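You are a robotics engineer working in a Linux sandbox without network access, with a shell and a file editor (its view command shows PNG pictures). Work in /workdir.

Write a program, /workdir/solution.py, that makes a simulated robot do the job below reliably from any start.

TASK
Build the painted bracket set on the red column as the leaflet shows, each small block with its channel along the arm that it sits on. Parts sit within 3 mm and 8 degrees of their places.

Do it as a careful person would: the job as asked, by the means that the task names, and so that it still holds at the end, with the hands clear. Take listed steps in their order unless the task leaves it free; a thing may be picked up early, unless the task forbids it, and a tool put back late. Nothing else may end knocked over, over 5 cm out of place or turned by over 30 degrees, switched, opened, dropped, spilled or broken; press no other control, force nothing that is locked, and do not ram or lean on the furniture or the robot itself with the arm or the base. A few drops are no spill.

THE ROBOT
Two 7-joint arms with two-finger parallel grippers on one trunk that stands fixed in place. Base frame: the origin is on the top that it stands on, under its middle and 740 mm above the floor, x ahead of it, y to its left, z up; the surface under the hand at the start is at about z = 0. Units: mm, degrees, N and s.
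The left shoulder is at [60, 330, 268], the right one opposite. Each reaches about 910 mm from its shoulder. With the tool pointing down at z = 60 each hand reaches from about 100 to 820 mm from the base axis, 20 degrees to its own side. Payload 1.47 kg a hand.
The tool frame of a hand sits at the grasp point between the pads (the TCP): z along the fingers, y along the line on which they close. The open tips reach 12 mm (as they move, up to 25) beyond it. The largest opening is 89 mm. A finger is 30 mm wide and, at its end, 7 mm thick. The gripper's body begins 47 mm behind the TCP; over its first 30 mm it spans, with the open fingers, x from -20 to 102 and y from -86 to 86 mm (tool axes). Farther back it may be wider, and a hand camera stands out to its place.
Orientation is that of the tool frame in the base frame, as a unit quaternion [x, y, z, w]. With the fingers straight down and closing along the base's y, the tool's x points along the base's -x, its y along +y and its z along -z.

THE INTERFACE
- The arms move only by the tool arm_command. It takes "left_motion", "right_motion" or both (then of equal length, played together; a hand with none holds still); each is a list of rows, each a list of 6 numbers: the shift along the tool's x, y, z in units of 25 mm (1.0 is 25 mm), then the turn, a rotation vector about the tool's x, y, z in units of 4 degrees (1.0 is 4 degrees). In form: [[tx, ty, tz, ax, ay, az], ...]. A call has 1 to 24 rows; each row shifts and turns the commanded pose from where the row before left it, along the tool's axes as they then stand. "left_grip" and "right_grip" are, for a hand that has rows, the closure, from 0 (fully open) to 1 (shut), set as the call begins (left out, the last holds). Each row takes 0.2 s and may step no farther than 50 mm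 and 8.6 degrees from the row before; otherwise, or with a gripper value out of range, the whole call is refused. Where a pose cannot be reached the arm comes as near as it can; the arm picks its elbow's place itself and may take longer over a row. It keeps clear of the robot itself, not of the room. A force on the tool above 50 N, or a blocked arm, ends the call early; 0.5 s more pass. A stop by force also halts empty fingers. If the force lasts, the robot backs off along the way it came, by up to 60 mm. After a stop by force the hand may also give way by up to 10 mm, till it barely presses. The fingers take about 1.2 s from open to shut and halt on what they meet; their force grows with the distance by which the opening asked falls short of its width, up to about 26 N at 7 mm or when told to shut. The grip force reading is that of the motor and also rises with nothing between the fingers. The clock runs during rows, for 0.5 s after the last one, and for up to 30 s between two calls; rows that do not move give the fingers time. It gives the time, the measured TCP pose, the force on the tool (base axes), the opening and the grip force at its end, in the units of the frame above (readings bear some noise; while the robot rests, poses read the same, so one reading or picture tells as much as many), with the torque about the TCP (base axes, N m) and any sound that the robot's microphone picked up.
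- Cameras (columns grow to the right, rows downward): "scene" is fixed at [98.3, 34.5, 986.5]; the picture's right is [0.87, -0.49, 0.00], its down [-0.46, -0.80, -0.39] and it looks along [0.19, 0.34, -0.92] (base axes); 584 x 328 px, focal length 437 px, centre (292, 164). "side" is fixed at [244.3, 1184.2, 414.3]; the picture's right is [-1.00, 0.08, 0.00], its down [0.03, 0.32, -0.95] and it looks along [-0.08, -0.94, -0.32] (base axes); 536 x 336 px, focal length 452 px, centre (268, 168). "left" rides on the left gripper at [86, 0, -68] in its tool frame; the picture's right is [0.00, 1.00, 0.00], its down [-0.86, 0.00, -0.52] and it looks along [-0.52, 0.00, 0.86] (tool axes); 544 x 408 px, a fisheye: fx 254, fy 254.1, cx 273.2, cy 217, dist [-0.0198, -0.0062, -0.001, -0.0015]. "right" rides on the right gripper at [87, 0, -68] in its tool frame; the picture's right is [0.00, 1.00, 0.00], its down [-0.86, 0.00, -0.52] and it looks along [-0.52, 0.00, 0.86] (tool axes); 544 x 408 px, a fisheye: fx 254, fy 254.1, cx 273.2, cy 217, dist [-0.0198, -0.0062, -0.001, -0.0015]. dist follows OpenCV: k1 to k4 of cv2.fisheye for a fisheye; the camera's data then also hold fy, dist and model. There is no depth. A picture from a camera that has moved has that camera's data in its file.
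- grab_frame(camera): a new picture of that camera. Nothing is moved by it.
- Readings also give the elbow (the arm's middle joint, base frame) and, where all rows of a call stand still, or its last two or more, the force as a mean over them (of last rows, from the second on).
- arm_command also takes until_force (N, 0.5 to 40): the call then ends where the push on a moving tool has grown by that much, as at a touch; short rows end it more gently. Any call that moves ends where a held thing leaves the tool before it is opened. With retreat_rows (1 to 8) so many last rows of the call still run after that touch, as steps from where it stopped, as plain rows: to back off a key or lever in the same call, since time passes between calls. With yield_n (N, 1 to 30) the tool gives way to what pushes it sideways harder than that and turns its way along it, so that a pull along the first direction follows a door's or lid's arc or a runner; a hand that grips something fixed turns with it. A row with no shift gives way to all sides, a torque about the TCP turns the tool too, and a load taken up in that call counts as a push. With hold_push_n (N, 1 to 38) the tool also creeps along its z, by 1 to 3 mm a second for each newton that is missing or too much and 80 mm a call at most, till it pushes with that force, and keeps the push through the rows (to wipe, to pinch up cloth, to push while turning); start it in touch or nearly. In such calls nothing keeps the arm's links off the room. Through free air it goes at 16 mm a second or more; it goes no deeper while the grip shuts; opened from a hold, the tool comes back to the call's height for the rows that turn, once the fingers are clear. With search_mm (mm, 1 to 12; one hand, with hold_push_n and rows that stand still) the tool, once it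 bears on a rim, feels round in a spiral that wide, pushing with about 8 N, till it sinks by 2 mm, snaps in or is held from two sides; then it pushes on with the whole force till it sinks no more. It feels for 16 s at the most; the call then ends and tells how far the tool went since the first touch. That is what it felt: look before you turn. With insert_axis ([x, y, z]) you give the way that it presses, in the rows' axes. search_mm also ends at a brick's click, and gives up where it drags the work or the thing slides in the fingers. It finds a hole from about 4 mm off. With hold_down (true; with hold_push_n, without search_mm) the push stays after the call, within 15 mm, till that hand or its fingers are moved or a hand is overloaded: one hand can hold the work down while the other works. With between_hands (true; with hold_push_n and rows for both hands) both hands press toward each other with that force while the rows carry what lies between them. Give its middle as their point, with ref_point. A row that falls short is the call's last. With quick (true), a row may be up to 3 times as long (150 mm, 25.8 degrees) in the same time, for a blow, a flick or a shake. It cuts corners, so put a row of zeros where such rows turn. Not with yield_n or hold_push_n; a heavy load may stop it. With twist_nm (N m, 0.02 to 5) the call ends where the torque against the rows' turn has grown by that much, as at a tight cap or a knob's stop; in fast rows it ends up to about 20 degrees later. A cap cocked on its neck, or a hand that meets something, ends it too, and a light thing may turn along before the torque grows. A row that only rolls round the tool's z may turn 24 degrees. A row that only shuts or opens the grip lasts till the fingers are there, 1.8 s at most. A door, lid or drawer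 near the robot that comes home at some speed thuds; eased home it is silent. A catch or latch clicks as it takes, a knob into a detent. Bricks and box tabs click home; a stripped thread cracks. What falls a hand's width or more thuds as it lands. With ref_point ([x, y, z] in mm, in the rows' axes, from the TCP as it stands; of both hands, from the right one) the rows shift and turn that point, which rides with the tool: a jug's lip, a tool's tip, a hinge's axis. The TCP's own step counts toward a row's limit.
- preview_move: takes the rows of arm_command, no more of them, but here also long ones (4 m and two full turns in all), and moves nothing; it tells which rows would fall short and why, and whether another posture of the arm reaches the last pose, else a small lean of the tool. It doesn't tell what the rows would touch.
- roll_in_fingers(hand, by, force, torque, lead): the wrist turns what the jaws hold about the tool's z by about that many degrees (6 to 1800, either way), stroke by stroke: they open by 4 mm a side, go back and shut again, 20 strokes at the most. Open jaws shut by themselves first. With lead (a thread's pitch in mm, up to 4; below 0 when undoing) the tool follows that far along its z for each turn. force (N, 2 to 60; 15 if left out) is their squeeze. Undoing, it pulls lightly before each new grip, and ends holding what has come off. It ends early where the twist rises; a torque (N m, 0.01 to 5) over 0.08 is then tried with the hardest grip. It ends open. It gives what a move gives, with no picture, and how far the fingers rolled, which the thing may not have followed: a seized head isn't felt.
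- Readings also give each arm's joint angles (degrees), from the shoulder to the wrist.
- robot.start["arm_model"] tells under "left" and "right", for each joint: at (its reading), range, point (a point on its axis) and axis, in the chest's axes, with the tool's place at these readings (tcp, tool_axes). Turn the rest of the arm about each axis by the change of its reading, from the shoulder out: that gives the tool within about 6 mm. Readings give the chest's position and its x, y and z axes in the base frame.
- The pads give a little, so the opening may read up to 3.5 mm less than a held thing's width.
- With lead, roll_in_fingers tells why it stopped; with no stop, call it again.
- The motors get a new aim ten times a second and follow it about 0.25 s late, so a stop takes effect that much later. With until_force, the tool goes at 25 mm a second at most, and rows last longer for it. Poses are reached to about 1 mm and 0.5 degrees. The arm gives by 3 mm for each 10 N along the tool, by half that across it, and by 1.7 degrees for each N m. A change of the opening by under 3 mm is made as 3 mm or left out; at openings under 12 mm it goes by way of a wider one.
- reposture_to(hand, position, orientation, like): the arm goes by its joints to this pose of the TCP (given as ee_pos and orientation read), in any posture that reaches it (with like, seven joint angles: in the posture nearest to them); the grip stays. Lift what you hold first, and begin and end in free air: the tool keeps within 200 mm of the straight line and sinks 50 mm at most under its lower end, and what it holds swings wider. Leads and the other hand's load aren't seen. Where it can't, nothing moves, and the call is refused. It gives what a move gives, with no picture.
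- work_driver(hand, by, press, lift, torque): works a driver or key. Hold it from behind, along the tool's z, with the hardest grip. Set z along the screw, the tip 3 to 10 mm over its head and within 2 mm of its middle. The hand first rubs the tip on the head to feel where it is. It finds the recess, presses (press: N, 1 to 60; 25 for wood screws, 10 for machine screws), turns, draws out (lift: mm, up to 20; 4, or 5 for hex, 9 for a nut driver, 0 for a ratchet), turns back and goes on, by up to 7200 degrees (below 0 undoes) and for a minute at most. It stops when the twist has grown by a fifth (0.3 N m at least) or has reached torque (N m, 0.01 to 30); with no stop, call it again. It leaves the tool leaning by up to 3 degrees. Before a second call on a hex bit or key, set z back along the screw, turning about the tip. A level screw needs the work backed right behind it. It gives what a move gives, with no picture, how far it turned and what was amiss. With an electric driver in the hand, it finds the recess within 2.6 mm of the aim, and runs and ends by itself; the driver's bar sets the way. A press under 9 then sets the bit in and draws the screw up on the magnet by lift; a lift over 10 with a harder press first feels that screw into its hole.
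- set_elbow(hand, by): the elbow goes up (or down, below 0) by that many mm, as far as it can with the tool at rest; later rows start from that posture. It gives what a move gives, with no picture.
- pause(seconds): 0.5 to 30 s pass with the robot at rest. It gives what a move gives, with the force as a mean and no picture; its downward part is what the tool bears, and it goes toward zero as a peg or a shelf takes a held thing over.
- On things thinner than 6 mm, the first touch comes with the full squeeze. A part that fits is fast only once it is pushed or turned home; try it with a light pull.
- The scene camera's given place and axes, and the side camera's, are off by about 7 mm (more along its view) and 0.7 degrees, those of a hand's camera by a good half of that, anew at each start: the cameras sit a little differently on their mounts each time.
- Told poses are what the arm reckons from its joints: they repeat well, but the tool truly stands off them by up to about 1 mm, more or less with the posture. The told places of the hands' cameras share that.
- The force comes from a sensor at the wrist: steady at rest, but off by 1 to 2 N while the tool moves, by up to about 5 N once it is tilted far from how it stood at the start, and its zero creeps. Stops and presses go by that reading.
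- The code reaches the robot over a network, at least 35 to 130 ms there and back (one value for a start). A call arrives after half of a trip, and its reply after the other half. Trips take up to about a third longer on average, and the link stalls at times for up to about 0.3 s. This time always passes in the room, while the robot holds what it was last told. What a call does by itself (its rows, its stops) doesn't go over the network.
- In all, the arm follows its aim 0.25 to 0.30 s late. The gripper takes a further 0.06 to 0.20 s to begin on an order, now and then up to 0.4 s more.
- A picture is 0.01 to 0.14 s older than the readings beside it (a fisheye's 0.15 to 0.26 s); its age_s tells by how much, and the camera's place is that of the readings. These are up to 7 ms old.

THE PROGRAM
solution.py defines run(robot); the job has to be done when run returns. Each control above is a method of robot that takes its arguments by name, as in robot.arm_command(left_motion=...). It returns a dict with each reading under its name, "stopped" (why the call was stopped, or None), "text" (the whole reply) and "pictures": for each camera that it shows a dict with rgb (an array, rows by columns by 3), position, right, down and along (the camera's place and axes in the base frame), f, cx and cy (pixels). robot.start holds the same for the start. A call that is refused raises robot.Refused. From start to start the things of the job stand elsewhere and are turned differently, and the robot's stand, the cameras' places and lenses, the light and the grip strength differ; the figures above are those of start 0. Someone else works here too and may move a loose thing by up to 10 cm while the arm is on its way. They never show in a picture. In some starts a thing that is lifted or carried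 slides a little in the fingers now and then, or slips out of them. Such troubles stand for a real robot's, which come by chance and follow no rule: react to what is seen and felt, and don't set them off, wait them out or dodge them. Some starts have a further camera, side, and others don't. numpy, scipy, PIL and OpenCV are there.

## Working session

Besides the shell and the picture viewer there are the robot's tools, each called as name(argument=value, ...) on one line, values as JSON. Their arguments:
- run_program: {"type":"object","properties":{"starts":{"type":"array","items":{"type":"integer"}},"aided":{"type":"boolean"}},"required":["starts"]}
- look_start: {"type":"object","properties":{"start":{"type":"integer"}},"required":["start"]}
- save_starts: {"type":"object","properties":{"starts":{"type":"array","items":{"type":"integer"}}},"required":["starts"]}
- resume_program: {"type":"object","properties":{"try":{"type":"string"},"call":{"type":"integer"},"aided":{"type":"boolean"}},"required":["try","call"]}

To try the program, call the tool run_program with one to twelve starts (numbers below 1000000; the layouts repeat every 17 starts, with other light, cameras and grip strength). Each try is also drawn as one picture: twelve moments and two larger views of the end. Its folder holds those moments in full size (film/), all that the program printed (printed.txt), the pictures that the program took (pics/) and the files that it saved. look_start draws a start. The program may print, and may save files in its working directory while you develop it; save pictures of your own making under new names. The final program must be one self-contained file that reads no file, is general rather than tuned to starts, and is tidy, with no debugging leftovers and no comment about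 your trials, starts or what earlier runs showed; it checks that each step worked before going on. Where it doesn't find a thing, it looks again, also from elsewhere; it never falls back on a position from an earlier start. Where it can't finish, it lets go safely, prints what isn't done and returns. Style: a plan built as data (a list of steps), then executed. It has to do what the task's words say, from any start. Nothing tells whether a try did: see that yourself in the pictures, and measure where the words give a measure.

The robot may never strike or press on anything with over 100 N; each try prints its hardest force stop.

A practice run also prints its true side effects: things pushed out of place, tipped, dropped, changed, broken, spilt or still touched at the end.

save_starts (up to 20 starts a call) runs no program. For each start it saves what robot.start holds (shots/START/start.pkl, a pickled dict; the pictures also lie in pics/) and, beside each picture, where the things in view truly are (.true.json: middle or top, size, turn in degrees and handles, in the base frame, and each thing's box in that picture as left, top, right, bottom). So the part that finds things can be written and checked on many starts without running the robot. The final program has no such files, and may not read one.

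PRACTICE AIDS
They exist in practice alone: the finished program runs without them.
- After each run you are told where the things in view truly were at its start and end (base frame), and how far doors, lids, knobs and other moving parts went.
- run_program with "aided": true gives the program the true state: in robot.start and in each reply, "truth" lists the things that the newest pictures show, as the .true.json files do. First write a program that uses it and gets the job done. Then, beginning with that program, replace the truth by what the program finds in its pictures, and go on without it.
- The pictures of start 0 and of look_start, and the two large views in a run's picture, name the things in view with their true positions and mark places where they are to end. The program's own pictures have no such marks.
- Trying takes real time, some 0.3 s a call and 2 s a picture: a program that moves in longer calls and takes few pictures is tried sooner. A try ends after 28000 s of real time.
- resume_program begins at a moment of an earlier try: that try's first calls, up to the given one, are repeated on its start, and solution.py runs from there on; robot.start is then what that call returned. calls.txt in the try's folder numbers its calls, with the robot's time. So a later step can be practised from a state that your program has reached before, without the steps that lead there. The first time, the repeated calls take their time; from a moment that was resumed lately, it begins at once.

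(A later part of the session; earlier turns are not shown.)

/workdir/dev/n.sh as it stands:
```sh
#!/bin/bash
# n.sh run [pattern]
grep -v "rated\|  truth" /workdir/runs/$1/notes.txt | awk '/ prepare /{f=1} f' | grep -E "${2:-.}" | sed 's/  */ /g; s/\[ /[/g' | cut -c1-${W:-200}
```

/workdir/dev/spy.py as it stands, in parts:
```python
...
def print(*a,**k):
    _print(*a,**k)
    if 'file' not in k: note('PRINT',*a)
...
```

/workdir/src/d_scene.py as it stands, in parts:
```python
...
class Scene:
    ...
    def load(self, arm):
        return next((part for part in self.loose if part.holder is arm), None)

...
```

```bash
cd /workdir; cat dev/t.py; cat dev/calls.py; cat dev/exp8.py; cat dev/spy.py
```

```text
import glob, pickle, numpy as np
np.set_printoptions(precision=2,suppress=True,linewidth=170)
for _f in sorted(glob.glob('/workdir/src/*.py')): exec(compile(open(_f).read(),_f,'exec'))
from PIL import Image
def note(*a): pass
class FakeArm:
    def __init__(s,name): s.name=name; s.mount=np.zeros(6)
def rdpose(rd,h):
    T=np.eye(4); T[:3,:3]=Rotation.from_quat(rd[h+'_orientation']).as_matrix(); T[:3,3]=rd[h+'_ee_pos']; return T
def mkview(pic,rd,arm):
    arm.pose=rdpose(rd,arm.name); arm.opening=rd[arm.name+'_grip_width']; return View(pic,arm)
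def draw(v,parts,S=4,crop=None,gain=1.6):
    im=cv2.resize(np.clip(v.rgb*gain,0,255).astype(np.uint8),None,fx=S,fy=S,interpolation=cv2.INTER_CUBIC); U=[]
    for p in parts:
        t=Trace(v,p,parts); u=(v.project(place(v.pose_of(p),t.points))+.5)*S-.5; U.append(u)
        for a in u: cv2.circle(im,(int(round(a[0])),int(round(a[1]))),1 if S>2 else 0,(255,0,255),-1)
    if crop:
        U=np.vstack(U); c=(U.min(0)+U.max(0))/2; r=(U.max(0)-U.min(0)).max()/2+25
        im=cv2.resize(cv2.getRectSubPix(im,(int(2*r),int(2*r)),tuple(c)),(crop,crop),interpolation=cv2.INTER_AREA)
    return im[::-1,::-1] if v.arm else im
def mont(ims,n=3,name='/workdir/v/a.png'):
    h=max(i.shape[0] for i in ims); w=max(i.shape[1] for i in ims)
    W=np.zeros((h*((len(ims)+n-1)//n),w*min(n,len(ims)),3),np.uint8)
    for j,i in enumerate(ims): W[(j//n)*h:(j//n)*h+i.shape[0],(j%n)*w:(j%n)*w+i.shape[1]]=i
    Image.fromarray(W).save(name)
BYNAME={'column plinth':COLUMN,'large cap block':CAP,'small block':BLOCK,'short green arm':SHORT_GREEN,'short blue arm':SHORT_BLUE,'long green arm':LONG_GREEN,'long blue arm':LONG_BLUE}
def truthparts(T): return [Part(BYNAME[t['name']],shift(*t['centre'][:2],0)@turn(z=t['yaw'])) for t in T if t['name'] in BYNAME]
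def loadviews(run):
    C,N=pickle.load(open(f'/workdir/runs/{run}/log.pkl','rb')); rd={}; AR={n:FakeArm(n) for n in ('left','right')}; V=[]; T={}
    for i,(n,k,r) in enumerate(C):
        rd.update(r)
        for t in r.get('truth',[]) or []: T[(t['name'],tuple(np.round(np.array(t['centre'])/8)))]=t
        if n=='grab_frame':
            c=k['camera']; v=mkview(r['pictures'][c],rd,AR[c]) if c in AR else View(r['pictures'][c]); v.call=i; v.rd=dict(rd); V.append(v)
    return V,C,N,list(T.values())
SURV=[f'013_start{s}' for s in (17,18,19,20,21,22,24,26,28,31,32,33)]
SH={s.name:s for s in BYNAME.values()}
def loadrun(run):
    V,C,N,T=loadviews(run); return {v.call:v for v in V},C,N
def state(N,V,call,tag=None):
    """parts and mounts as of the first note at or after the call"""
    n=[x for x in N if x[0]-1>=call and (tag is None or x[1]==tag)][0]; AR={v.arm.name:v.arm for v in V.values() if v.arm}
    for k,m in zip(('left','right'),n[2]):
        if k in AR: AR[k].mount=m.copy()
    return [Part(SH[a],b.copy(),AR[h] if h else None) for a,b,h in n[3]]
def show(v,p,P,S=5,crop=560,gain=1.6):
    t=Trace(v,p,P); t.search(1.5); im=cv2.resize(np.clip(v.rgb*gain,0,255).astype(np.uint8),None,fx=S,fy=S,interpolation=cv2.INTER_CUBIC)
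    U=(v.project(place(v.pose_of(p),t.points))+.5)*S-.5
    for u,c,o,w in zip(U,t.clear,t.offsets,t.share): cv2.circle(im,(int(round(u[0])),int(round(u[1]))),1,(255,0,0) if c<=.2 else (0,255,255) if abs(o)>=.8 else (255,255,255),-1)
    c=(U.min(0)+U.max(0))/2; r=(U.max(0)-U.min(0)).max()/2+6*S
    return cv2.resize(cv2.getRectSubPix(im,(int(2*r),int(2*r)),tuple(c)),(crop,crop),interpolation=cv2.INTER_AREA)[::-1,::-1]
def rescene(run,call):
    """a Scout with the state of a logged run at that call"""
    V,C,N=loadrun(run); rd={}
    for n,k,r in C[:call+1]: rd.update(r)
    class R: start=rd
    B=Builder(R); S=B.scene; AR={a.name:a for a in B.arms}
    def fill(n):
        P=[Part(SH[a],b.copy(),AR[h] if h else None) for a,b,h in n[3]]; k=len(n[4])
        S.loose=P[:-k]; S.built=dict(zip(n[4],P[-k:]))
        for a,m in zip(B.arms,n[2]): a.mount=m.copy()
    for v in V.values(): v.arm=AR[v.arm.name] if v.arm else None
    n0=[n for n in N if n[1]=='prepare'][0]; fill(n0); S.map_room([v for c,v in V.items() if c<=n0[0]])
    fill([x for x in N if x[0]-1>=call][0])
    return B,S,V,C,N
import sys; exec(open('/workdir/dev/t.py').read())
run=sys.argv[1]; a,b=int(sys.argv[2]),int(sys.argv[3]); C,N=pickle.load(open(f'/workdir/runs/{run}/log.pkl','rb')); last=None
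for i in range(a,b+1):
    n,k,r=C[i]; h=k.get('hand') or k.get('camera') or ('left' if 'left_motion' in k else 'right')
    if n=='grab_frame':
        T=[(t['name'][:7],t['centre'],t['yaw'],t['tilt']) for t in r.get('truth',[]) if t['name'] in BYNAME and t['centre'][2]>(float(sys.argv[4]) if len(sys.argv)>4 else 200)]
        print(i,'PIC',h,T); continue
    if 'refused' in r: print(i,n,r); continue
    P=rdpose(r,h); print(i,n[:4],h[0],len(k.get(h+'_motion',[])),k.get(h+'_grip',''),'t%.1f'%r['clock'],P[:3,3].round(1),'yaw%.0f lean%.0f'%(yaw_of(P@turn(x=180)),180-lean_of(P)),'w',r[h+'_grip_width'],'F',r[h+'_force'],(r['stopped'] or '')[:60])

# injected drops over the structure
_line_up=Builder.line_up; DROPS=None; RNG=None
def line_up2(self,step):
    global DROPS,RNG
    if DROPS is None:
        RNG=np.random.default_rng(int(abs(self.arms[0].readings['left_joint angles'][0])*1000+abs(self.scene.column.middle[0])*1000))
        DROPS={PLAN[i].name for i in RNG.choice(np.arange(1,13),3,replace=False)}; note('#### will drop',sorted(DROPS))
    if step.name in DROPS:
        DROPS.discard(step.name); S,A=self.scene,self.arm; part=S.load(A)
        risk,goal=S.best_hold(A,alike(part.shape,self.goal_of(step)),self.grip)
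        for _ in range(20):
            off=np.r_[RNG.normal(size=2)*25,step.fitting.rim+25+RNG.uniform(0,90)]
            pose=shift(*off)@goal@inverse(part.pose)
            if S.passing_risk(A,pose,6)<math.inf: break
        self.travel(A,pose)
        A.play([A.aim]*3,self.grip.width+14); note('#### DROP',step.name,off); print('drop',step.name,off.round())
        raise Trouble('injected drop')
    return _line_up(self,step)
Builder.line_up=line_up2

import pickle, time
np.set_printoptions(precision=2,suppress=True,linewidth=250)
BYNAME={'column plinth':COLUMN,'large cap block':CAP,'small block':BLOCK,'short green arm':SHORT_GREEN,'short blue arm':SHORT_BLUE,'long green arm':LONG_GREEN,'long blue arm':LONG_BLUE}
def truthparts(T): return [Part(BYNAME[t['name']],shift(*t['centre'][:2],0)@turn(z=t['yaw'])) for t in T if t['name'] in BYNAME]
_print=print
CALLS=[]; NOTES=[]; LOG=open('notes.txt','w'); BUILDERS=[]; CLOCK=[0]; LAST=[time.process_time(),0]
def _fmt(a): return f'{a:.2f}' if isinstance(a,float) else '['+' '.join(map(_fmt,a))+']' if isinstance(a,(list,tuple)) else str(a)
def note(*a):
    _print(f'[{len(CALLS)-1} t{CLOCK[0]:.0f}]',*map(_fmt,a),file=LOG,flush=True)
    if BUILDERS:
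        b=BUILDERS[0]; NOTES.append((len(CALLS),a[0],[x.mount.copy() for x in b.arms],[(p.shape.name,p.pose.copy(),p.holder and p.holder.name) for p in b.scene.parts],list(b.scene.built)))
def note_truth(arm,scene):
    T=arm.readings.get('truth')
    if T: note('  truth',[(t['name'][:8],t['centre'],t['yaw'],t['tilt']) for t in T if t['centre'][2]>100 and t['name'] in BYNAME][-3:])
def probe(*a): pass
def note_held(arm,part):
    m=place(arm.pose,part.middle); T=[t for t in arm.readings.get('truth') or [] if BYNAME.get(t['name']) is part.shape]
    if T:
        t=min(T,key=lambda t:norm(t['centre']-m)); note('  true held',arm.pose[:3,:3].T@(t['centre']-m),'tilt',t['tilt'],'mine',lean_of(arm.pose@part.pose))
def note_near(arm,middle):
    T=[t for t in arm.readings.get('truth') or [] if t['name'] in BYNAME]
    if T:
        t=min(T,key=lambda t:norm(t['centre']-middle)); note('  true near',t['name'],t['centre'],t['yaw'],t['tilt'])
def note_all(arm,scene):
    for t in arm.readings.get('truth') or []:
        if t['name'] in BYNAME and not any(p.shape is BYNAME[t['name']] and norm(p.middle-t['centre'])<5 for p in scene.parts): note('  UNKNOWN',t['name'],t['centre'],t['yaw'],t['tilt'],t['foot_top_z'])
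_init=Builder.__init__
def _init2(s,r): _init(s,r); BUILDERS.append(s)
Builder.__init__=_init2
class Spy:
    def __init__(s,r): s.r=r; s.start=r.start; s.Refused=r.Refused; CALLS.append(('start',{},dict(r.start)))
    def __getattr__(s,n):
        def f(**k):
            gap=time.process_time()-LAST[0]; LAST[1]=max(LAST[1],gap)
            if gap>20: note('THOUGHT',round(gap),'s')
            LAST[0]=time.process_time()
            try: out=getattr(s.r,n)(**k)
            except s.Refused as e: CALLS.append((n,k,{'refused':str(e)})); note('REFUSED',n,str(e)); raise
            CALLS.append((n,k,dict(out))); CLOCK[0]=out.get('clock',CLOCK[0])
            extra=[l for l in out['text'].split('\n') if not l.startswith(('stops so far','clock','left_','right_','chest','picture','left joints','right joints'))]
            if n!='grab_frame' and extra and not (len(extra)==1 and 'until_force' in k and 'force on the tool changed' in extra[0]): note('  text',n,extra)
            return out
        return f
def print(*a,**k):
    _print(*a,**k)
    if 'file' not in k: note('PRINT',*a)
def spied(fn):
    def run(robot):
        t0=time.process_time()
        try: fn(Spy(robot))
        finally:
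            pickle.dump((CALLS,NOTES),open('log.pkl','wb')); _print('calls',len(CALLS),'pictures',sum(c[0]=='grab_frame' for c in CALLS),'cpu',round(time.process_time()-t0),'longest gap',round(LAST[1]))
    return run
run=spied(run)
```

```bash
cd /workdir; W=230 dev/n.sh 039_start127 | grep -n "" | sed -n '/handover failed/,$p' | head -40; echo ......; W=230 dev/n.sh 039_start135 | tail -75 | head -60
```

```text
201:[819 t1316] handover failed
202:[826 t1327] clearing short green arm 25 1.50 1.50 0.00 [209.97 -72.08]
203:[828 t1328] REFUSED reposture_to it found no way there; nothing moved
204:[828 t1328] PRINT Setback at the short green arm: the right arm refused: it found no way there; nothing moved
205:[830 t1330] clearing short green arm 25 1.50 1.50 0.00 [209.97 -72.08]
206:[832 t1332] REFUSED reposture_to it found no way there; nothing moved
207:[832 t1332] PRINT Setback at the short green arm: the right arm refused: it found no way there; nothing moved
208:[834 t1334] clearing short green arm 25 1.50 1.50 0.00 [209.97 -72.08]
209:[836 t1335] REFUSED reposture_to it found no way there; nothing moved
210:[836 t1335] PRINT Setback at the short green arm: the right arm refused: it found no way there; nothing moved
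211:[838 t1337] clearing short green arm 25 1.50 1.50 0.00 [209.97 -72.08]
212:[840 t1339] REFUSED reposture_to it found no way there; nothing moved
213:[840 t1339] PRINT Setback at the short green arm: the right arm refused: it found no way there; nothing moved
214:[842 t1341] clearing short green arm 25 1.50 1.50 0.00 [209.97 -72.08]
215:[844 t1342] REFUSED reposture_to it found no way there; nothing moved
216:[844 t1342] PRINT Setback at the short green arm: the right arm refused: it found no way there; nothing moved
217:[846 t1344] clearing short green arm 25 1.50 1.50 0.00 [209.97 -72.08]
218:[848 t1346] REFUSED reposture_to it found no way there; nothing moved
219:[848 t1346] PRINT Setback at the short green arm: the right arm refused: it found no way there; nothing moved
220:[848 t1346] PRINT Giving up: too many setbacks at the short green arm
221:[850 t1348] clearing short green arm 25 1.50 1.50 0.00 [209.97 -72.08]
222:[852 t1349] REFUSED reposture_to it found no way there; nothing moved
223:[858 t1358] PRINT Not done: short green arm, short blue arm, lower block 1, lower block 2, lower block 3, lower block 4, long green arm, long blue arm, upper block 1, upper block 2, upper block 3, upper block 4, squaring
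......
[1462 t2441] text arm_command [right hand out of reach, approached as far as the arm can: row 1 (row 1: the arm would meet the other arm; short by 10.0 mm and 0.0 degrees)]
[1462 t2441] untwist right [674.55 77.7 113.8 0.1 -34.84 27.28]
[1463 t2442] text arm_command [right hand out of reach, approached as far as the arm can: row 1 (row 1: the arm would meet the other arm; short by 10.0 mm and 0.0 degrees)]
[1463 t2442] untwist right [674.55 77.7 113.8 0.1 -34.84 27.28]
[1464 t2443] text arm_command [right hand out of reach, approached as far as the arm can: row 1 (row 1: the arm would meet the other arm; short by 10.0 mm and 0.0 degrees)]
[1464 t2443] column lost 0.00
[1464 t2443] untwist right [674.55 77.7 113.8 0.1 -34.84 27.28]
[1465 t2444] text arm_command [right hand out of reach, approached as far as the arm can: row 1 (row 1: the arm would meet the other arm; short by 10.0 mm and 0.0 degrees)]
[1465 t2444] untwist right [674.55 77.7 113.8 0.1 -34.84 27.28]
[1466 t2445] text arm_command [right hand out of reach, approached as far as the arm can: row 1 (row 1: the arm would meet the other arm; short by 10.0 mm and 0.0 degrees)]
[1466 t2445] untwist right [674.55 77.7 113.8 0.1 -34.84 27.28]
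[1467 t2446] text arm_command [right hand out of reach, approached as far as the arm can: row 1 (row 1: the arm would meet the other arm; short by 10.0 mm and 0.0 degrees)]
[1467 t2446] untwist right [674.55 77.7 113.8 0.1 -34.84 27.28]
[1468 t2447] text arm_command [right hand out of reach, approached as far as the arm can: row 1 (row 1: the arm would meet the other arm; short by 10.0 mm and 0.0 degrees)]
[1468 t2447] untwist right [674.55 77.7 113.8 0.1 -34.84 27.28]
[1469 t2448] text arm_command [right hand out of reach, approached as far as the arm can: row 1 (row 1: the arm would meet the other arm; short by 10.0 mm and 0.0 degrees)]
[1469 t2448] untwist right [674.55 77.7 113.8 0.1 -34.84 27.28]
[1470 t2450] text arm_command [right hand out of reach, approached as far as the arm can: row 1 (row 1: the arm would meet the other arm; short by 10.0 mm and 0.0 degrees)]
[1471 t2451] untwist right [674.55 77.7 113.8 0.1 -34.84 27.28]
[1472 t2452] text arm_command [right hand out of reach, approached as far as the arm can: row 1 (row 1: the arm would meet the other arm; short by 10.0 mm and 0.0 degrees)]
[1472 t2452] untwist right [674.55 77.7 113.8 0.1 -34.84 27.28]
[1473 t2453] text arm_command [right hand out of reach, approached as far as the arm can: row 1 (row 1: the arm would meet the other arm; short by 10.0 mm and 0.0 degrees)]
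[1473 t2453] untwist right [674.55 77.7 113.8 0.1 -34.84 27.28]
[1474 t2454] text arm_command [right hand out of reach, approached as far as the arm can: row 1 (row 1: the arm would meet the other arm; short by 10.0 mm and 0.0 degrees)]
[1474 t2454] untwist right [674.55 77.7 113.8 0.1 -34.84 27.28]
[1475 t2456] text arm_command [right hand out of reach, approached as far as the arm can: row 1 (row 1: the arm would meet the other arm; short by 10.0 mm and 0.0 degrees)]
[1475 t2456] untwist right [674.53 77.71 113.8 0.1 -34.84 27.28]
[1476 t2457] text arm_command [right hand out of reach, approached as far as the arm can: row 1 (row 1: the arm would meet the other arm; short by 10.0 mm and 0.0 degrees)]
[1476 t2457] untwist right [674.55 77.7 113.8 0.1 -34.84 27.28]
[1477 t2458] text arm_command [right hand out of reach, approached as far as the arm can: row 1 (row 1: the arm would meet the other arm; short by 10.0 mm and 0.0 degrees)]
[1477 t2458] column lost 0.00
[1477 t2458] PRINT Setback at the long green arm: the column is not in sight
[1479 t2460] untwist right [674.55 77.7 113.8 0.1 -34.84 27.28]
[1480 t2461] text arm_command [right hand out of reach, approached as far as the arm can: row 1 (row 1: the arm would meet the other arm; short by 10.0 mm and 0.0 degrees)]
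[1480 t2461] untwist right [674.53 77.71 113.8 0.1 -34.84 27.28]
[1481 t2462] text arm_command [right hand out of reach, approached as far as the arm can: row 1 (row 1: the arm would meet the other arm; short by 10.0 mm and 0.0 degrees)]
[1481 t2462] untwist right [674.55 77.7 113.8 0.1 -34.84 27.28]
[1482 t2464] text arm_command [right hand out of reach, approached as far as the arm can: row 1 (row 1: the arm would meet the other arm; short by 10.0 mm and 0.0 degrees)]
[1482 t2464] untwist right [674.55 77.7 113.8 0.1 -34.84 27.28]
[1483 t2465] text arm_command [right hand out of reach, approached as far as the arm can: row 1 (row 1: the arm would meet the other arm; short by 10.0 mm and 0.0 degrees)]
[1483 t2465] untwist right [674.55 77.7 113.8 0.1 -34.84 27.28]
[1484 t2466] text arm_command [right hand out of reach, approached as far as the arm can: row 1 (row 1: the arm would meet the other arm; short by 10.0 mm and 0.0 degrees)]
[1484 t2466] untwist right [674.53 77.71 113.8 0.1 -34.84 27.28]
[1485 t2467] text arm_command [right hand out of reach, approached as far as the arm can: row 1 (row 1: the arm would meet the other arm; short by 10.0 mm and 0.0 degrees)]
[1485 t2467] column lost 0.00
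[1485 t2467] untwist right [674.53 77.71 113.8 0.1 -34.84 27.28]
[1486 t2468] text arm_command [right hand out of reach, approached as far as the arm can: row 1 (row 1: the arm would meet the other arm; short by 10.0 mm and 0.0 degrees)]
[1486 t2468] untwist right [674.55 77.7 113.8 0.1 -34.84 27.28]
[1487 t2469] text arm_command [right hand out of reach, approached as far as the arm can: row 1 (row 1: the arm would meet the other arm; short by 10.0 mm and 0.0 degrees)]
[1487 t2469] untwist right [674.55 77.7 113.8 0.1 -34.84 27.28]
[1488 t2470] text arm_command [right hand out of reach, approached as far as the arm can: row 1 (row 1: the arm would meet the other arm; short by 10.0 mm and 0.0 degrees)]
[1488 t2470] untwist right [674.55 77.7 113.8 0.1 -34.84 27.28]
[1489 t2471] text arm_command [right hand out of reach, approached as far as the arm can: row 1 (row 1: the arm would meet the other arm; short by 10.0 mm and 0.0 degrees)]
[1489 t2471] untwist right [674.55 77.7 113.8 0.1 -34.84 27.28]
[1490 t2472] text arm_command [right hand out of reach, approached as far as the arm can: row 1 (row 1: the arm would meet the other arm; short by 10.0 mm and 0.0 degrees)]
[1490 t2472] untwist right [674.55 77.7 113.8 0.1 -34.84 27.28]
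[1491 t2474] text arm_command [right hand out of reach, approached as far as the arm can: row 1 (row 1: the arm would meet the other arm; short by 10.0 mm and 0.0 degrees)]
[1492 t2475] untwist right [674.55 77.7 113.8 0.1 -34.84 27.28]
[1493 t2476] text arm_command [right hand out of reach, approached as far as the arm can: row 1 (row 1: the arm would meet the other arm; short by 10.0 mm and 0.0 degrees)]
[1493 t2476] untwist right [674.55 77.7 113.8 0.1 -34.84 27.28]
```

```bash
cd /workdir; W=260 dev/n.sh 039_start135 | grep -n "" | sed -n '/no longer in its place/,$p' | head -40; echo; W=260 dev/n.sh 039_start127 | grep -n "" | sed -n '185,203p'
```

```text
151:[750 t1152] PRINT Setback at the long green arm: the long green arm is no longer in its place
152:[788 t1200] column 0.94 [-0.23 -0.04 -0.55 -0. -0. 0.12] yaw 90.14 twist -0.05
153:[788 t1200] after lower block 4 0.93 0.93 1.00 [0.36 -0.13 0.33 0.15 -0.04 -0.01] to column [-0.36 -0.11 0.33 -0.11 0.03 0.02]
154:[788 t1200] after lower block 3 0.96 0.96 1.00 [0.18 -0.07 0.24 0.19 0.38 0.02] to column [-0.18 0.07 0.24 -0.15 -0.39 0.05]
155:[788 t1200] after lower block 2 0.94 0.94 1.00 [-0.32 0.02 0.18 0.43 0.03 0.26] to column [0.02 0.3 0.18 0.04 -0.4 0.26]
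156:[788 t1200] after lower block 1 0.86 0.86 1.00 [0.53 0.04 0.3 0.56 -0.78 -0.01] to column [0.04 -0.62 0.3 -0.77 -0.52 -0.01]
157:[788 t1200] notice long green arm 4 0.17 True
158:[788 t1200] confirm long blue arm 0.93 [0.2 -0.07 -0.56 -0.01 0. 0.08]
159:[788 t1200] confirm small block 0.94 [-0.13 -0.15 0.11 0. -0. 0.13]
160:[788 t1200] confirm small block 0.86 [-0.05 0.01 -0.11 -0. 0. -0.11]
161:[788 t1200] confirm small block 0.83 [0.34 -1.06 0.06 -0. 0. 0.15]
162:[788 t1200] confirm small block 0.88 [0.15 0.05 -0.49 -0.43 -0.39 -0.69]
163:[806 t1234] lump green [161.88 527.55 18.3 ] 105.00 0.88 [long green arm [163.12 527.14 22.01] 0.02 -0.49 True]
164:[806 t1234] true near long green arm [163.00 527.00 23.00] -20.00 0
165:[806 t1234] ===== push small block [226.63 372.81 14.23] 5.44 left [206.55 28.4 32.62 0. -35. -133.4 ] [-13.46 -50.23 0. 0. 0. 0. ]
166:[806 t1234] THOUGHT 22 s
167:[832 t1296] confirm long blue arm 0.91 [-0.04 0.07 0.46 0.01 -0.01 -0.02]
168:[832 t1296] confirm small block 0.91 [0.27 -0.15 0.16 0.01 -0. 0.27]
169:[832 t1296] confirm small block 0.87 [0.35 -0.3 0.03 -0. 0. -0.17]
170:[832 t1296] confirm small block 0.70 [-0.24 0.79 -0.07 -0. -0. -0.24]
171:[832 t1296] confirm long green arm 0.92 [0.19 -0.03 0.26 0.01 -0.01 0.18]
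172:[850 t1322] lump gold [211.69 353.13 11.66] 53.00 0.90 [small block [211.4 353.23 14.26] 64.25 -0.54 False]
173:[850 t1322] true near small block [212.00 353.00 15.00] 86.00 63
174:[850 t1322] ===== push small block [211.4 353.23 14.26] 3.91 left [168.95 26.17 32.62 0. -35. -116.17] [0. -52. 0. 0. 0. 0.]
175:[850 t1322] THOUGHT 21 s
176:[876 t1382] confirm long blue arm 0.91 [0.03 0.08 -0.35 0.01 -0. 0.04]
177:[876 t1382] confirm small block 0.94 [-0.05 -0.08 0.06 0. 0. -0.39]
178:[876 t1382] confirm small block 0.82 [-0.03 0.2 0. -0. 0. 0.01]
179:[876 t1382] confirm small block 0.76 [0.36 -0. 0. -0. 0. -0.24]
180:[876 t1382] confirm long green arm 0.89 [-0.01 0.17 -0.25 0.01 0. 0.01]
181:[894 t1408] lump gold [211.51 311.56 13.67] 57.00 0.89 [small block [211.32 311.24 14.37] 64.59 -0.53 False]
182:[894 t1408] true near small block [211.00 311.00 15.00] 97.00 63
183:[894 t1408] ===== push small block [211.32 311.24 14.37] 3.03 left [179.42 -22.91 32.62 35. 0. -142.09] [-13.46 50.23 0. 0. 0. 0. ]
184:[894 t1408] THOUGHT 22 s
185:[920 t1468] confirm long blue arm 0.87 [0.84 -9.42 -0.32 0. -0.02 -0.05]
186:[920 t1468] confirm small block 0.89 [-0.23 0.25 -0.06 0. 0. 0.11]
187:[920 t1468] confirm small block 0.87 [-0.19 0.27 -0.01 -0. 0. 0.07]
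188:[920 t1468] confirm small block 0.78 [-0.21 0.11 0.04 -0. -0. 0.2 ]
189:[920 t1468] confirm long green arm 0.88 [-0.26 0.38 -0.34 0. -0. -0.05]
190:[938 t1494] lump gold [202.44 347.18 13.06] 53.00 0.89 [small block [202.68 345.03 13.85] 64.53 -0.57 False]

185:[764 t1222] confirm small block 0.86 [1.28 -1.49 -0. -0. -0. 0.1 ]
186:[764 t1222] confirm small block 0.84 [1.48 -1.78 0.16 -0. -0. 0.08]
187:[764 t1222] confirm small block 0.75 [-0.33 -0.95 0.12 -0. 0. -0.37]
188:[764 t1222] confirm small block 0.75 [1.18 -0.72 -0.13 0. 0. -0.33]
189:[764 t1222] confirm small block 0.82 [-0.46 -0.2 0.13 -0. 0. 0.05]
190:[764 t1222] confirm small block 0.93 [0.03 -0.25 0.29 -0. 0. 0.28]
191:[788 t1260] lump green [224.17 173.25 11.56] 37.00 0.81 [short green arm [228.37 173.02 9.11] 89.65 -0.08 False]
192:[788 t1260] true near short green arm [230.00 173.00 9.00] -59.00 90
193:[788 t1260] UNKNOWN long green arm [256.00 311.00 23.00] -88.00 0 [0.00 45.00]
194:[788 t1260] ===== rescue short green arm right 17.00 [228.37 173.02 9.11] 89.65 90.00 [507.7 69.03 27.68 0.36 -20.12 52.05]
195:[799 t1287] confirm short green arm 0.78 [0.66 0.23 0.31 0.26 -0.48 0.01]
196:[799 t1287] confirm long green arm 0.30 [1.18 0.13 0.15 -0. 0. -0.84]
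197:[799 t1287] confirm long blue arm 0.85 [1.03 0.45 0.99 -0.01 -0. -0.04]
198:[802 t1292] gripped 26.00 [0.71 0.44 1.08 -0.01 -0.14 0.04]
199:[804 t1294] meeting 1.10 [305.56 9.64 341.84] [407.89 49.49 352.25 47.55 -15.28 109.23] [360.46 -53.39 354.05 43.22 -0. 23.39]
200:[819 t1316] confirm short green arm 0.14 [0.26 1.13 0.66 0.35 -0.8 0.54]
201:[819 t1316] handover failed
202:[826 t1327] clearing short green arm 25 1.50 1.50 0.00 [209.97 -72.08]
203:[828 t1328] REFUSED reposture_to it found no way there; nothing moved
```

```bash
cd /workdir; cat > /tmp/a.py <<'E'
exec(open('/workdir/dev/t.py').read())
C,N=pickle.load(open('/workdir/runs/039_start127/log.pkl','rb'))
for i in range(812,834):
    n,k,r=C[i]
    if 'refused' in r: print(i,n,{a:np.round(b,2) if not isinstance(b,str) else b for a,b in k.items()},r); continue
    if n=='grab_frame': continue
    h=k.get('hand') or ('left' if 'left_motion' in k else 'right')
    print(i,n,h,r[h+'_ee_pos'],r[h+'_joint angles'],r[h+'_grip_width'],r['stopped'])
print(C[0][2]['arm_model']['right']['range'])
E
OMP_NUM_THREADS=1 python /tmp/a.py
```

```text
812 reposture_to left [340.4, 154.0, 383.3] [3.9, -21.2, -0.5, 119.8, 38.4, 101.0, -25.6] 38.1 None
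813 arm_command left [288.5, 64.7, 383.9] [8.7, -28.2, 8.9, 126.1, 45.9, 93.4, -15.7] 38.1 None
814 arm_command left [237.6, 94.5, 388.3] [8.8, -39.6, 5.7, 133.2, 45.1, 98.8, -15.0] 38.1 None
815 arm_command left [237.6, 94.6, 388.3] [8.8, -39.7, 5.7, 133.3, 45.1, 98.8, -15.0] 38.1 None
817 arm_command left [289.4, 63.8, 383.1] [9.3, -27.8, 8.6, 126.1, 45.8, 93.2, -15.7] 38.1 None
818 arm_command left [289.5, 63.9, 383.3] [9.2, -27.9, 8.6, 126.1, 45.8, 93.1, -15.7] 38.1 None
820 arm_command left [289.5, 63.9, 383.3] [9.2, -27.9, 8.6, 126.1, 45.8, 93.1, -15.7] 44.8 None
821 arm_command left [314.2, 105.9, 434.3] [7.6, -24.0, 2.6, 115.0, 42.4, 102.7, -15.5] 44.8 None
822 arm_command left [314.0, 105.7, 434.2] [7.6, -24.0, 2.7, 115.0, 42.4, 102.7, -15.5] 44.8 None
823 reposture_to left [395.1, 334.7, 434.4] [-20.4, -23.9, -1.4, 110.3, 28.3, 99.8, -9.9] 44.8 None
824 reposture_to left [304.0, 556.4, 434.1] [-51.7, -24.3, -1.6, 107.4, 13.9, 98.2, -4.8] 44.8 None
825 reposture_to left [88.5, 658.7, 434.2] [-82.0, -24.7, -2.2, 106.7, -0.7, 97.9, 0.9] 44.8 None
826 arm_command left [88.5, 658.6, 349.9] [-80.9, -28.8, -3.2, 123.9, -1.4, 84.7, 1.3] 44.8 None
827 arm_command right [325.2, -20.1, 352.9] [32.8, -37.3, 0.4, 145.1, 52.6, 51.0, -152.4] 26.0 None
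828 reposture_to {'hand': 'right', 'position': array([295.32, -24.25, 352.96]), 'orientation': array([0.92, 0.29, 0.21, 0.15]), 'like': array([ 69.8 , -21.95,   0.  , 122.9 , -30.05,  79.99,  41.08])} {'refused': 'it found no way there; nothing moved'}
829 arm_command right [325.2, -20.1, 352.9] [32.8, -37.3, 0.4, 145.1, 52.6, 51.0, -152.4] 26.0 None
830 arm_command right [325.2, -20.4, 363.4] [32.5, -37.6, 0.3, 143.8, 51.7, 52.2, -151.0] 26.0 None
831 arm_command right [325.0, -20.1, 363.1] [32.5, -37.6, 0.3, 143.8, 51.7, 52.2, -151.1] 26.0 None
832 reposture_to {'hand': 'right', 'position': array([295.32, -24.25, 362.96]), 'orientation': array([0.92, 0.29, 0.21, 0.15]), 'like': array([ 69.95, -21.88,   0.  , 121.28, -29.92,  81.41,  40.43])} {'refused': 'it found no way there; nothing moved'}
833 arm_command right [325.0, -20.1, 363.1] [32.5, -37.6, 0.3, 143.8, 51.7, 52.2, -151.1] 26.0 None
[[-175.0, 175.0], [-116.0, 118.0], [-175.0, 175.0], [-3.0, 181.0], [-175.0, 175.0], [-95.0, 178.0], [-175.0, 175.0]]
```

```bash
cd /workdir; W=260 dev/n.sh 039_start135 | grep -v "confirm" | grep -n "" | sed -n '/\[938 /,$p' | head -42
```

```text
122:[938 t1494] lump gold [202.44 347.18 13.06] 53.00 0.89 [small block [202.68 345.03 13.85] 64.53 -0.57 False]
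123:[938 t1494] true near small block [203.00 345.00 15.00] 102.00 63
124:[938 t1494] UNKNOWN long blue arm [383.00 536.00 23.00] -86.00 0 [0.00 45.00]
125:[938 t1494] ===== push small block [202.68 345.03 13.85] 3.88 left [160.09 -12.54 32.62 -0. 35. -62.46] [-13.46 50.23 0. 0. 0. 0. ]
126:[938 t1494] THOUGHT 22 s
127:[982 t1579] lump gold [193.15 385.52 13.19] 49.00 0.89 [small block [192.87 385.82 14.43] 64.50 -0.10 False]
128:[982 t1579] true near small block [193.00 386.00 15.00] 99.00 63
129:[982 t1579] ===== push small block [192.87 385.82 14.43] 3.36 left [159.72 41.42 32.62 0. -35. -116.42] [13.46 -50.23 0. 0. 0. 0. ]
130:[982 t1579] THOUGHT 24 s
131:[1026 t1668] lump gold [205.22 347.63 14. ] 61.00 0.89 [small block [204.13 345.48 13.86] 64.15 -0.56 False]
132:[1026 t1668] true near small block [204.00 345.00 15.00] 109.00 63
133:[1026 t1668] ===== push small block [204.13 345.48 13.86] 3.95 left [161.31 -12.2 32.62 0. -35. 117.2 ] [-13.46 50.23 0. 0. 0. 0. ]
134:[1026 t1668] THOUGHT 30 s
135:[1070 t1765] lump gold [194.45 385.54 13.19] 53.00 0.90 [small block [194.39 386.5 14.27] 64.21 -0.27 False]
136:[1070 t1765] true near small block [195.00 386.00 15.00] 99.00 63
137:[1070 t1765] ===== push small block [194.39 386.5 14.27] 3.49 left [161.3 41.24 32.62 35. 0. -26.24] [13.46 -50.23 0. 0. 0. 0. ]
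138:[1070 t1765] THOUGHT 33 s
139:[1114 t1860] lump gold [200.51 352.44 17.19] 61.00 0.90 [small block [199.38 351.46 13.77] 64.55 -0.64 False]
140:[1114 t1860] true near small block [200.00 351.00 15.00] 100.00 63
141:[1114 t1860] ===== push small block [199.38 351.46 13.77] 10.24 left [155.85 -10.7 32.62 0. -35. 115.7 ] [-14.75 55.06 0. 0. 0. 0. ]
142:[1114 t1860] THOUGHT 33 s
143:[1158 t1956] lump gold [191.17 395.43 11.21] 61.00 0.87 [small block [190.12 395.23 15.12] 64.62 0.29 False]
144:[1158 t1956] true near small block [190.00 395.00 15.00] 88.00 63
145:[1158 t1956] ===== push small block [190.12 395.23 15.12] 2.99 left [146.79 42.48 32.08 -20. -0. 92.52] [36.77 -36.77 0. 0. 0. 0. ]
146:[1158 t1956] THOUGHT 33 s
147:[1202 t2051] lump gold [215.69 360. 13.67] 53.00 0.89 [small block [214.92 359.73 15.04] 63.99 0.56 False]
148:[1202 t2051] true near small block [215.00 360.00 15.00] 93.00 63
149:[1202 t2051] ===== push small block [214.92 359.73 15.04] 3.66 left [188.54 26.07 33.18 0. -35. -131.07] [-13.46 -50.23 0. 0. 0. 0. ]
150:[1202 t2051] THOUGHT 32 s
151:[1246 t2147] lump gold [202.71 336.58 17.21] 53.00 0.88 [small block [200.76 336.48 13.94] 64.12 -0.46 False]
152:[1246 t2147] true near small block [201.00 337.00 15.00] 80.00 63
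153:[1246 t2147] ===== push small block [200.76 336.48 13.94] 10.60 right [631.81 75.78 32.62 0. -35. 29.22] [-22.52 84.04 0. 0. 0. 0. ]
154:[1246 t2147] THOUGHT 33 s
155:[1259 t2207] untwist right [685.86 78.27 69.48 0. -35. 26.73]
156:[1260 t2210] text arm_command [right hand out of reach, approached as far as the arm can: row 5 (row 5: the arm would meet the other arm; short by 7.0 mm and 0.0 degrees)]
157:[1260 t2210] untwist right [674.34 77.71 109. 0.1 -34.84 27.28]
158:[1261 t2211] text arm_command [right hand out of reach, approached as far as the arm can: row 1 (row 1: the arm would meet the other arm; short by 10.0 mm and 0.0 degrees)]
159:[1261 t2211] untwist right [674.53 77.71 109. 0.1 -34.84 27.28]
160:[1262 t2212] text arm_command [right hand out of reach, approached as far as the arm can: row 1 (row 1: the arm would meet the other arm; short by 10.0 mm and 0.0 degrees)]
161:[1262 t2212] untwist right [674.51 77.72 109. 0.1 -34.84 27.27]
162:[1263 t2213] text arm_command [right hand out of reach, approached as far as the arm can: row 1 (row 1: the arm would meet the other arm; short by 10.0 mm and 0.0 degrees)]
163:[1263 t2213] untwist right [674.53 77.71 109. 0.1 -34.84 27.28]
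```

```bash
cd /workdir; cat src/b_vision2.py
```

```text
# ---------------------------------------------------------------- finding things

HUES = {'gold': (36, 9, 0.4), 'green': (147, 25, 0.22), 'blue': (221, 16, 0.3), 'red': (4, 11, 0.35)}
Spot = namedtuple('Spot', 'middle yaw')
Lump = namedtuple('Lump', 'colour middle top heading')
ON_TABLE, IN_PLACE, ON_AXIS = (4, 4, 1, 0.1, 0.1, 4), (1, 1, 1, 1, 1, 1), (0.1, 0.1, 0.1, 0.02, 0.02, 2)
SURE = 0.5
TABLE = (300, 100)


def paint_masks(rgb):
    """Where a picture shows each paint, where anything grey, and where a wide, bare, grey surface."""
    smooth = cv2.GaussianBlur(rgb, (0, 0), 0.7)
    _, saturation, value = cv2.split(cv2.cvtColor(smooth, cv2.COLOR_RGB2HSV))
    grey = np.median(smooth[(saturation < 0.3) & (value > 40)], axis=0)
    hue, saturation, value = cv2.split(cv2.cvtColor(smooth / grey, cv2.COLOR_RGB2HSV))
    masks = {colour: (np.abs(wrap(hue - middle)) < width) & (saturation > least) & (value > 0.22)
             for colour, (middle, width, least) in HUES.items()}
    masks['grey'] = (saturation < 0.2) & (value > 0.4)
    level = np.log(cv2.GaussianBlur(value, (0, 0), 1.0) + 0.1)
    plain = masks['grey'] & (np.hypot(*np.gradient(level)) < 0.025)
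    wide = ndimage.distance_transform_edt(plain) > 3
    labels = ndimage.label(wide)[0]
    masks['bare'] = wide & (np.bincount(labels.ravel())[labels] > 9000)
    return masks


def sample(view, points, *masks):
    """The masks of a view at these points; 0 where the picture does not cover them."""
    pixels = view.project(points).astype(np.float32)
    pixels[~view.covers(pixels, 0)] = -10
    return [cv2.remap(mask.astype(np.float32), pixels[..., 0], pixels[..., 1], cv2.INTER_LINEAR) for mask in masks]


def footprint(views, colour, height, middle, radius, cell):
    """A map, seen from above, of where the views agree on one paint at that height."""
    axis = np.arange(-radius, radius, cell)
    points = np.dstack([*np.meshgrid(axis + middle[0], axis + middle[1]), np.full((len(axis),) * 2, height)])
    votes, against, count = np.zeros((3, len(axis), len(axis)))
    for view in views:
        painted, grey = sample(view, points, view.masks[colour], view.masks['grey'])
        rays = view.pose[:3, 3] - points
        weight = (100 * rays[..., 2] / norm(rays) ** 2) ** 2
        votes, against, count = votes + weight * painted, against + weight * grey, count + painted
    agreed = ((votes > 2 * against) & (count > min(1.5, len(views) / 2 - 0.4))).astype(np.uint8)
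    for operation in (cv2.MORPH_CLOSE, cv2.MORPH_OPEN):
        agreed = cv2.morphologyEx(agreed, operation, np.ones((3, 3)))
    return agreed, points


def patches(agreed):
    """The connected patches of a map; one that narrows between two wide places is split there."""
    depth = ndimage.distance_transform_edt(agreed)
    labels, _ = ndimage.label(agreed)
    cores = depth > 0.5 * np.r_[np.inf, ndimage.maximum(depth, labels, range(1, labels.max() + 1))][labels]
    seeds, _ = ndimage.label(cores)
    split = seeds[tuple(ndimage.distance_transform_edt(seeds == 0, return_indices=True)[1])] * agreed
    whole = [np.nonzero(labels == label) for label in range(1, labels.max() + 1)]
    return whole + [np.nonzero(split == label) for cells in whole if len(np.unique(split[cells])) > 1
                    for label in np.unique(split[cells])]


def spots(views, shape, middle, radius):
    """The places near middle that have the paint and about the size of the shape."""
    size = shape.high - shape.low if shape is not COLUMN else (52, 48, 48)
    height = 100 if shape is COLUMN else 15
    agreed, points = footprint(views, shape.colour, height, middle, radius, 4.0 if shape is COLUMN else 2.0)
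    found = []
    for cells in patches(agreed) if agreed.any() else ():
        centre, sides, yaw = cv2.minAreaRect(points[cells][:, :2].astype(np.float32))
        length, width = max(sides), min(sides)
        if 0.75 * size[0] < length < size[0] + (60 if shape is COLUMN else 30) \
                and 0.6 * min(size) < width < max(size[1:]) + 25:
            found.append(Spot(np.array([*centre, 0]), yaw if sides[0] > sides[1] else yaw + 90))
    return found


def pose_at(spot, yaw=0.0):
    """The pose of a part that stands at the spot, turned by yaw against it."""
    return shift(*spot.middle) @ turn(z=spot.yaw + yaw)


def nearest_views(views, point, count, others=()):
    """The views that show the point from nearest."""
    showing = [view for view in views if view.shows(point[None], others)[0]]
    return sorted(showing, key=lambda view: norm(view.pose[:3, 3] - point))[:count]


def best_fit(shape, poses, views, others, doubt, reaches):
    """Fits the shape from each of the poses. Returns the best agreement and its part."""
    best = (0.0, None)
    for pose, slide in itertools.product(poses, (0, -9, 9) if shape.colour in ('green', 'blue') else (0,)):
        part = Part(shape, pose @ shift(slide))
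        agreement, = fit([([part], doubt)], views, others, reaches)
        if agreement > best[0]:
            best = max(best, (agreement * painted_share(part, views, others), part), key=lambda entry: entry[0])
    return best


def turned_fit(parts, views, others, doubt):
    """Fits twins of the parts as one body, from several turns about the first. Returns the agreement and the twins."""
    rated = []
    for twist in (0, -2, 2, -4, 4):
        twins = [Part(part.shape, about(parts[0].pose, twist) @ part.pose) for part in parts]
        rated.append((fit([(twins, doubt)], views, [other for other in others if other not in parts])[0], twins))
        if rated[-1][0] > 0.7:
            break
    return ranked(rated)[0]


def recognise(shape, spot, views, others):
    """Tries the ways in which the shape can stand at the spot. Returns the best agreement and its part."""
    stride = {'gold': 30, 'red': 9}.get(shape.colour, 180)
    return best_fit(shape, [pose_at(spot, yaw) for yaw in range(0, shape.period, stride)],
                    nearest_views(views, spot.middle + (0, 0, 15), 4), others,
                    (8, 8, 1, 0.2, 0.2, 15), (8, 6, 4, 3, 2, 1.5))


def painted_share(part, views, others):
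    """How much of the part's inside shows its paint, in the view that shows it best."""
    shape, shares = part.shape, [0.0]
    inner = np.array([corners.mean(0) * 0.6 + corner * 0.4 for corners in shape.pieces for corner in corners])
    inner = inner[(inner[:, 2] > 60) & (inner[:, 2] < 125)] if shape is COLUMN else inner
    for view in views:
        points = place(view.pose_of(part), inner)
        seen = view.shows(points, [other for other in others if other is not part])
        if seen.mean() > 0.3:
            shares.append(sample(view, points[seen][None], view.masks[shape.colour])[0].mean())
    return min(1.0, max(shares) / 0.8)


def overlap(first, second):
    inside = first.shape.distance(place(inverse(first.pose) @ second.pose, second.shape.points)) < -1
    return inside.mean() > 0.05 or norm(first.middle - second.middle) < 14


def discover(shape, count, views, known, middle, radius):
    """Up to count parts of that shape that the views show standing near middle, besides the known ones."""
    places = [spot for spot in spots(views, shape, middle, radius)
              if not any(overlap(part, Part(shape, pose_at(spot))) for part in known if part.shape is shape)]
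    rated = [recognise(shape, spot, views, known) for spot in places]
    found = []
    for agreement, part in ranked(rated):
        note('  rated', shape.name, agreement, part and part.middle, part and lean_of(part.pose))  #D
        if agreement > SURE and len(found) < count and not any(overlap(other, part) for other in known + found):
            found.append(part)
    return found


def widened(mask, margin):
    return cv2.dilate(mask.astype(np.uint8), np.ones((2 * margin + 1,) * 2)) > 0


def silhouette(view, parts, margin=0):
    """The pixels that the parts cover in a view."""
    mask = np.zeros(view.rgb.shape[:2], np.uint8)
    for part in parts:
        for corners in part.shape.pieces:
            spread = (corners[:, None] + corners).reshape(-1, 3) / 2 if len(corners) < 30 else corners
            pixels = view.project(place(view.pose_of(part), spread))
            cv2.fillConvexPoly(mask, cv2.convexHull(np.round(8 * pixels).astype(np.int32)), 1, shift=3)
    return widened(mask, margin)


def stray_paint(view, colour, known):
    """Where a view shows a paint that none of the known parts accounts for."""
    tenons = [Part(TENON, part.pose) for part in known if part.shape is COLUMN]
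    return view.masks[colour] & ~silhouette(view, [part for part in known + tenons if part.shape.colour == colour], 2)


def voted(views, points, ballot, majority):
    """Which points the views, near ones above all, vote for. ballot gives a view's votes for and against."""
    votes, against, count = np.zeros((3, *points.shape[:-1]))
    for view in views:
        painted, unpainted = ballot(view, points)
        weight = (100 / norm(points - view.pose[:3, 3])) ** 2
        votes, against, count = votes + weight * painted, against + weight * unpainted, count + painted
    return (votes > majority * against) & (count > 1.6)


def clouds(views, colour, known, room, middle, radius, cell):
    """The lumps of space near middle, and in the free room if given, in which the views agree on stray paint."""
    stray = {view: stray_paint(view, colour, known) for view in views}

    def by_background(view, points):
        empty = view.masks['grey'] & ~widened(stray[view], 1) & ~silhouette(view, known, 2)
        return sample(view, points, stray[view], empty)

    def in_plain_sight(view, points):
        return view.shows(points[0], known) * sample(view, points, stray[view], ~widened(view.masks[colour], 1))

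    axis = np.arange(-radius, radius, cell)
    points = np.stack(np.meshgrid(axis + middle[0], axis + middle[1], np.arange(cell / 2, 270, cell)), -1)
    agreed = voted(views, points.reshape(len(axis), -1, 3), by_background, 3).reshape(points.shape[:3])
    if room:
        agreed[agreed] = room.depth_at(points[agreed]) > 0
    if agreed.any():
        batches = np.array_split(points[agreed], 1 + agreed.sum() // 30000)
        agreed[agreed] = np.hstack([voted(views, batch[None], in_plain_sight, 2)[0] for batch in batches])
    labels, _ = ndimage.label(agreed, np.ones((3, 3, 3)))
    depth, lumps = ndimage.distance_transform_edt(agreed, sampling=cell), []
    for label, window in enumerate(ndimage.find_objects(labels), 1):
        inside = labels[window] == label
        cells, depths = points[window][inside], depth[window][inside]
        if (depths.max() > 7 and len(cells) * cell ** 3 > 2500
                and (cells[:, 2].min() < 25 or any(part.gap(cells) < 20 for part in known))):
            lumps.append(lump_of(colour, cells, depths))
    return [lump for lump in lumps if lump.middle[0] > NEAR_EDGE]


def lump_of(colour, cells, depths):
    """Sums up a cloud of cells by its thickest ball or, for an arm's colour, its thickest straight stretch."""
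    core = cells[depths > 0.65 * depths.max()]
    samples = cells[np.argsort(-depths)[np.linspace(0, len(cells) // 2, 40).astype(int)]]
    if colour == 'gold':
        offsets = [cells - sample for sample in samples]
    else:
        offsets = [np.cross(cells - a, (b - a) / norm(b - a))
                   for a, b in itertools.combinations(samples, 2) if any(a != b)]
    weights = max((depths ** 2 * (norm(offset) < 15) for offset in offsets), key=np.sum)
    middle = np.average(cells, 0, weights)
    heading = np.linalg.eigh((cells - middle).T * weights @ (cells - middle))[1][:, -1]
    return Lump(colour, middle, core[:, 2].max() + 15, heading)


def guesses(shape, lump):
    """Poses that sample the ways in which the shape can fill the lump, on the table or above it."""
    if shape.colour == 'gold':
        leans = [turn(y=lean) @ turn(z=side) for lean in (64, 90, 135) for side in range(0, shape.period, 90)]
        aloft = flat = ([turn(z=yaw) @ lean for lean in leans for yaw in range(0, 360, 20)]
                        + [turn(z=yaw) @ turn(y=lean) for lean in (0, 180) for yaw in range(0, shape.period, 20)])
    else:
        x, y, z = lump.heading
        ways = [turn(x=roll) @ shift(slide) for roll in range(0, 360, 45) for slide in (0, -20, 20)]
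        flat = [turn(z=math.degrees(math.atan2(y, x))) @ way for way in ways]
        aloft = [turn(z=math.degrees(math.atan2(y, x))) @ turn(y=-math.degrees(math.asin(z))) @ way for way in ways]
    for attitudes, on_table in ((flat, True), (aloft, False)):
        for attitude in attitudes:
            part = Part(shape, shift(*lump.middle) @ attitude @ shift(*-shape.middle))
            if part.foot < 40 if on_table else part.foot > -6:
                yield raised(part.pose, -part.foot * on_table)


class Match:
    """Rates and improves poses of a part by its edges, by its paint and by whether something bears it."""

    def __init__(self, colour, views, others):
        self.views, self.others = views, others
        self.masks = [(stray_paint(view, colour, others), ~silhouette(view, others, 2)) for view in views]

    def outline(self, part):
        """How well the part's outline and the stray paint round it cover each other."""
        common = either = 1e-9
        for view, (stray, unhidden) in zip(self.views, self.masks):
            shape = silhouette(view, [part])
            inside, around = shape & unhidden, stray & widened(shape, 10) & ~widened(shape, 1)
            common, either = common + (inside & stray).sum(), either + inside.sum() + around.sum()
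        return common / either

    def refined(self, shape, pose, doubt=(5, 5, 5, 10, 10, 10)):
        """The score and the part, fitted from that pose."""
        part = Part(shape, pose)
        agreement, = fit([([part], doubt)], self.views, self.others, (6, 4, 3, 2, 1.5))
        points = place(part.pose, shape.points)
        gap = min(part.foot, *(other.gap(points) for other in self.others))
        afloat, sunk = gap > 3, max(0, -gap - 2)
        return math.sqrt(agreement * self.outline(part)) - 0.15 * afloat - 0.1 * sunk, part

    def variants(self, part):
        """Fits of the part from poses near its own: turned a little and, if it is an arm, slid along itself."""
        shape, compact = part.shape, part.shape.colour == 'gold'
        twins = [Part(shape, part.pose @ shift(*shape.middle) @ turn(*axis * angle) @ shift(*-shape.middle))
                 for axis in np.eye(3) for angle in ((-40, -18, 18, 40) if compact else (-6, 6))]
        poses = [raised(twin.pose, part.foot - twin.foot) for twin in twins]
        if not compact:
            slid = [Part(shape, part.pose @ shift(slide)) for slide in range(-80, 81, 5)]
            poses += [twin.pose for twin in sorted(slid, key=self.outline)[-4:]]
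        return [self.refined(shape, pose) for pose in poses]


def ranked(entries):
    return sorted(entries, key=lambda entry: -entry[0])


def any_pose(shapes, lump, views, others):
    """Fits one of the shapes to the lump, however it may lie. Returns the best score and its part."""
    views = nearest_views(views, lump.middle, 4, others) or nearest_views(views, lump.middle, 4)
    match, rated = Match(lump.colour, views, others), [(0.0, None)]
    for shape in shapes:
        parts = [Part(shape, pose) for pose in guesses(shape, lump)]
        rough = [(fit([([part], (8, 8, 8, 15, 15, 15))], views[:3], others, (12, 8, 5, 3, 2))[0], part)
                 for part in parts]
        fine = [match.refined(shape, part.pose) for _, part in ranked(rough)[:20]]
        for count in (6, 2):
            fine += [entry for _, part in ranked(fine)[:count] for entry in match.variants(part)]
        rated += fine
    score, part = ranked(rated)[0]
    if part and lean_of(part.pose) < 15 and part.foot < 8:
        rival, upright = match.refined(part.shape, shift(*part.pose[:2, 3]) @ turn(z=yaw_of(part.pose)), ON_TABLE)
        if rival > score - 0.05:
            return rival, upright
    return score, part


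def calibrate(parts, views, reaches):
    """Fits the hand cameras' mounts together with parts that stand on the table."""
    fit([([part], (6, 6, 0.3, 0.05, 0.05, 10)) for part in parts], views, (), reaches, calibrate=True)


class Room:
    """How far each place over the table is from whatever no picture has looked through."""

    CELL = 10.0
    LOW, HIGH = np.array([-200.0, -800, 20]), np.array([800.0, 1000, 290])

    def __init__(self):
        axes = [np.arange(low, high + 1, self.CELL) for low, high in zip(self.LOW, self.HIGH)]
        self.points = np.stack(np.meshgrid(*axes, indexing='ij'), -1)
        self.free = np.zeros(self.points.shape[:3], bool)
        self.depth = np.maximum(self.points[..., 2] - self.HIGH[2], 0)

    def carve(self, views, parts, robot):
        """Frees what lies before bare table in a view, and the places of the parts and the robot."""
        flat = self.points.reshape(len(self.points), -1, 3)
        for view in views:
            self.free |= sample(view, flat, view.masks['bare'])[0].reshape(self.free.shape) > 0.5
        for part in parts:
            near = norm(self.points - part.middle) < part.shape.radius + 30
            self.free[near] |= part.shape.distance(place(inverse(part.pose), self.points[near])) < 30
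        for *middle, radius in robot:
            self.free |= norm(self.points - middle) < radius + 40
        standing = np.logical_and.accumulate(ndimage.binary_dilation(~self.free, np.ones((5, 5, 1))), axis=2)
        blocked = standing & ~self.free
        outside = ndimage.distance_transform_edt(~blocked)
        inside = ndimage.distance_transform_edt(blocked & (self.points[..., 2] < self.HIGH[2]))
        self.depth = (outside - inside.clip(1, 3) + 0.5) * self.CELL

    def depth_at(self, points):
        depth = ndimage.map_coordinates(self.depth, ((points - self.LOW) / self.CELL).T, order=1, mode='nearest')
        return depth + np.maximum(points[:, 2] - self.HIGH[2], 0)

    def gap(self, balls):
        return (self.depth_at(balls[:, :3]) - balls[:, 3]).min()
```

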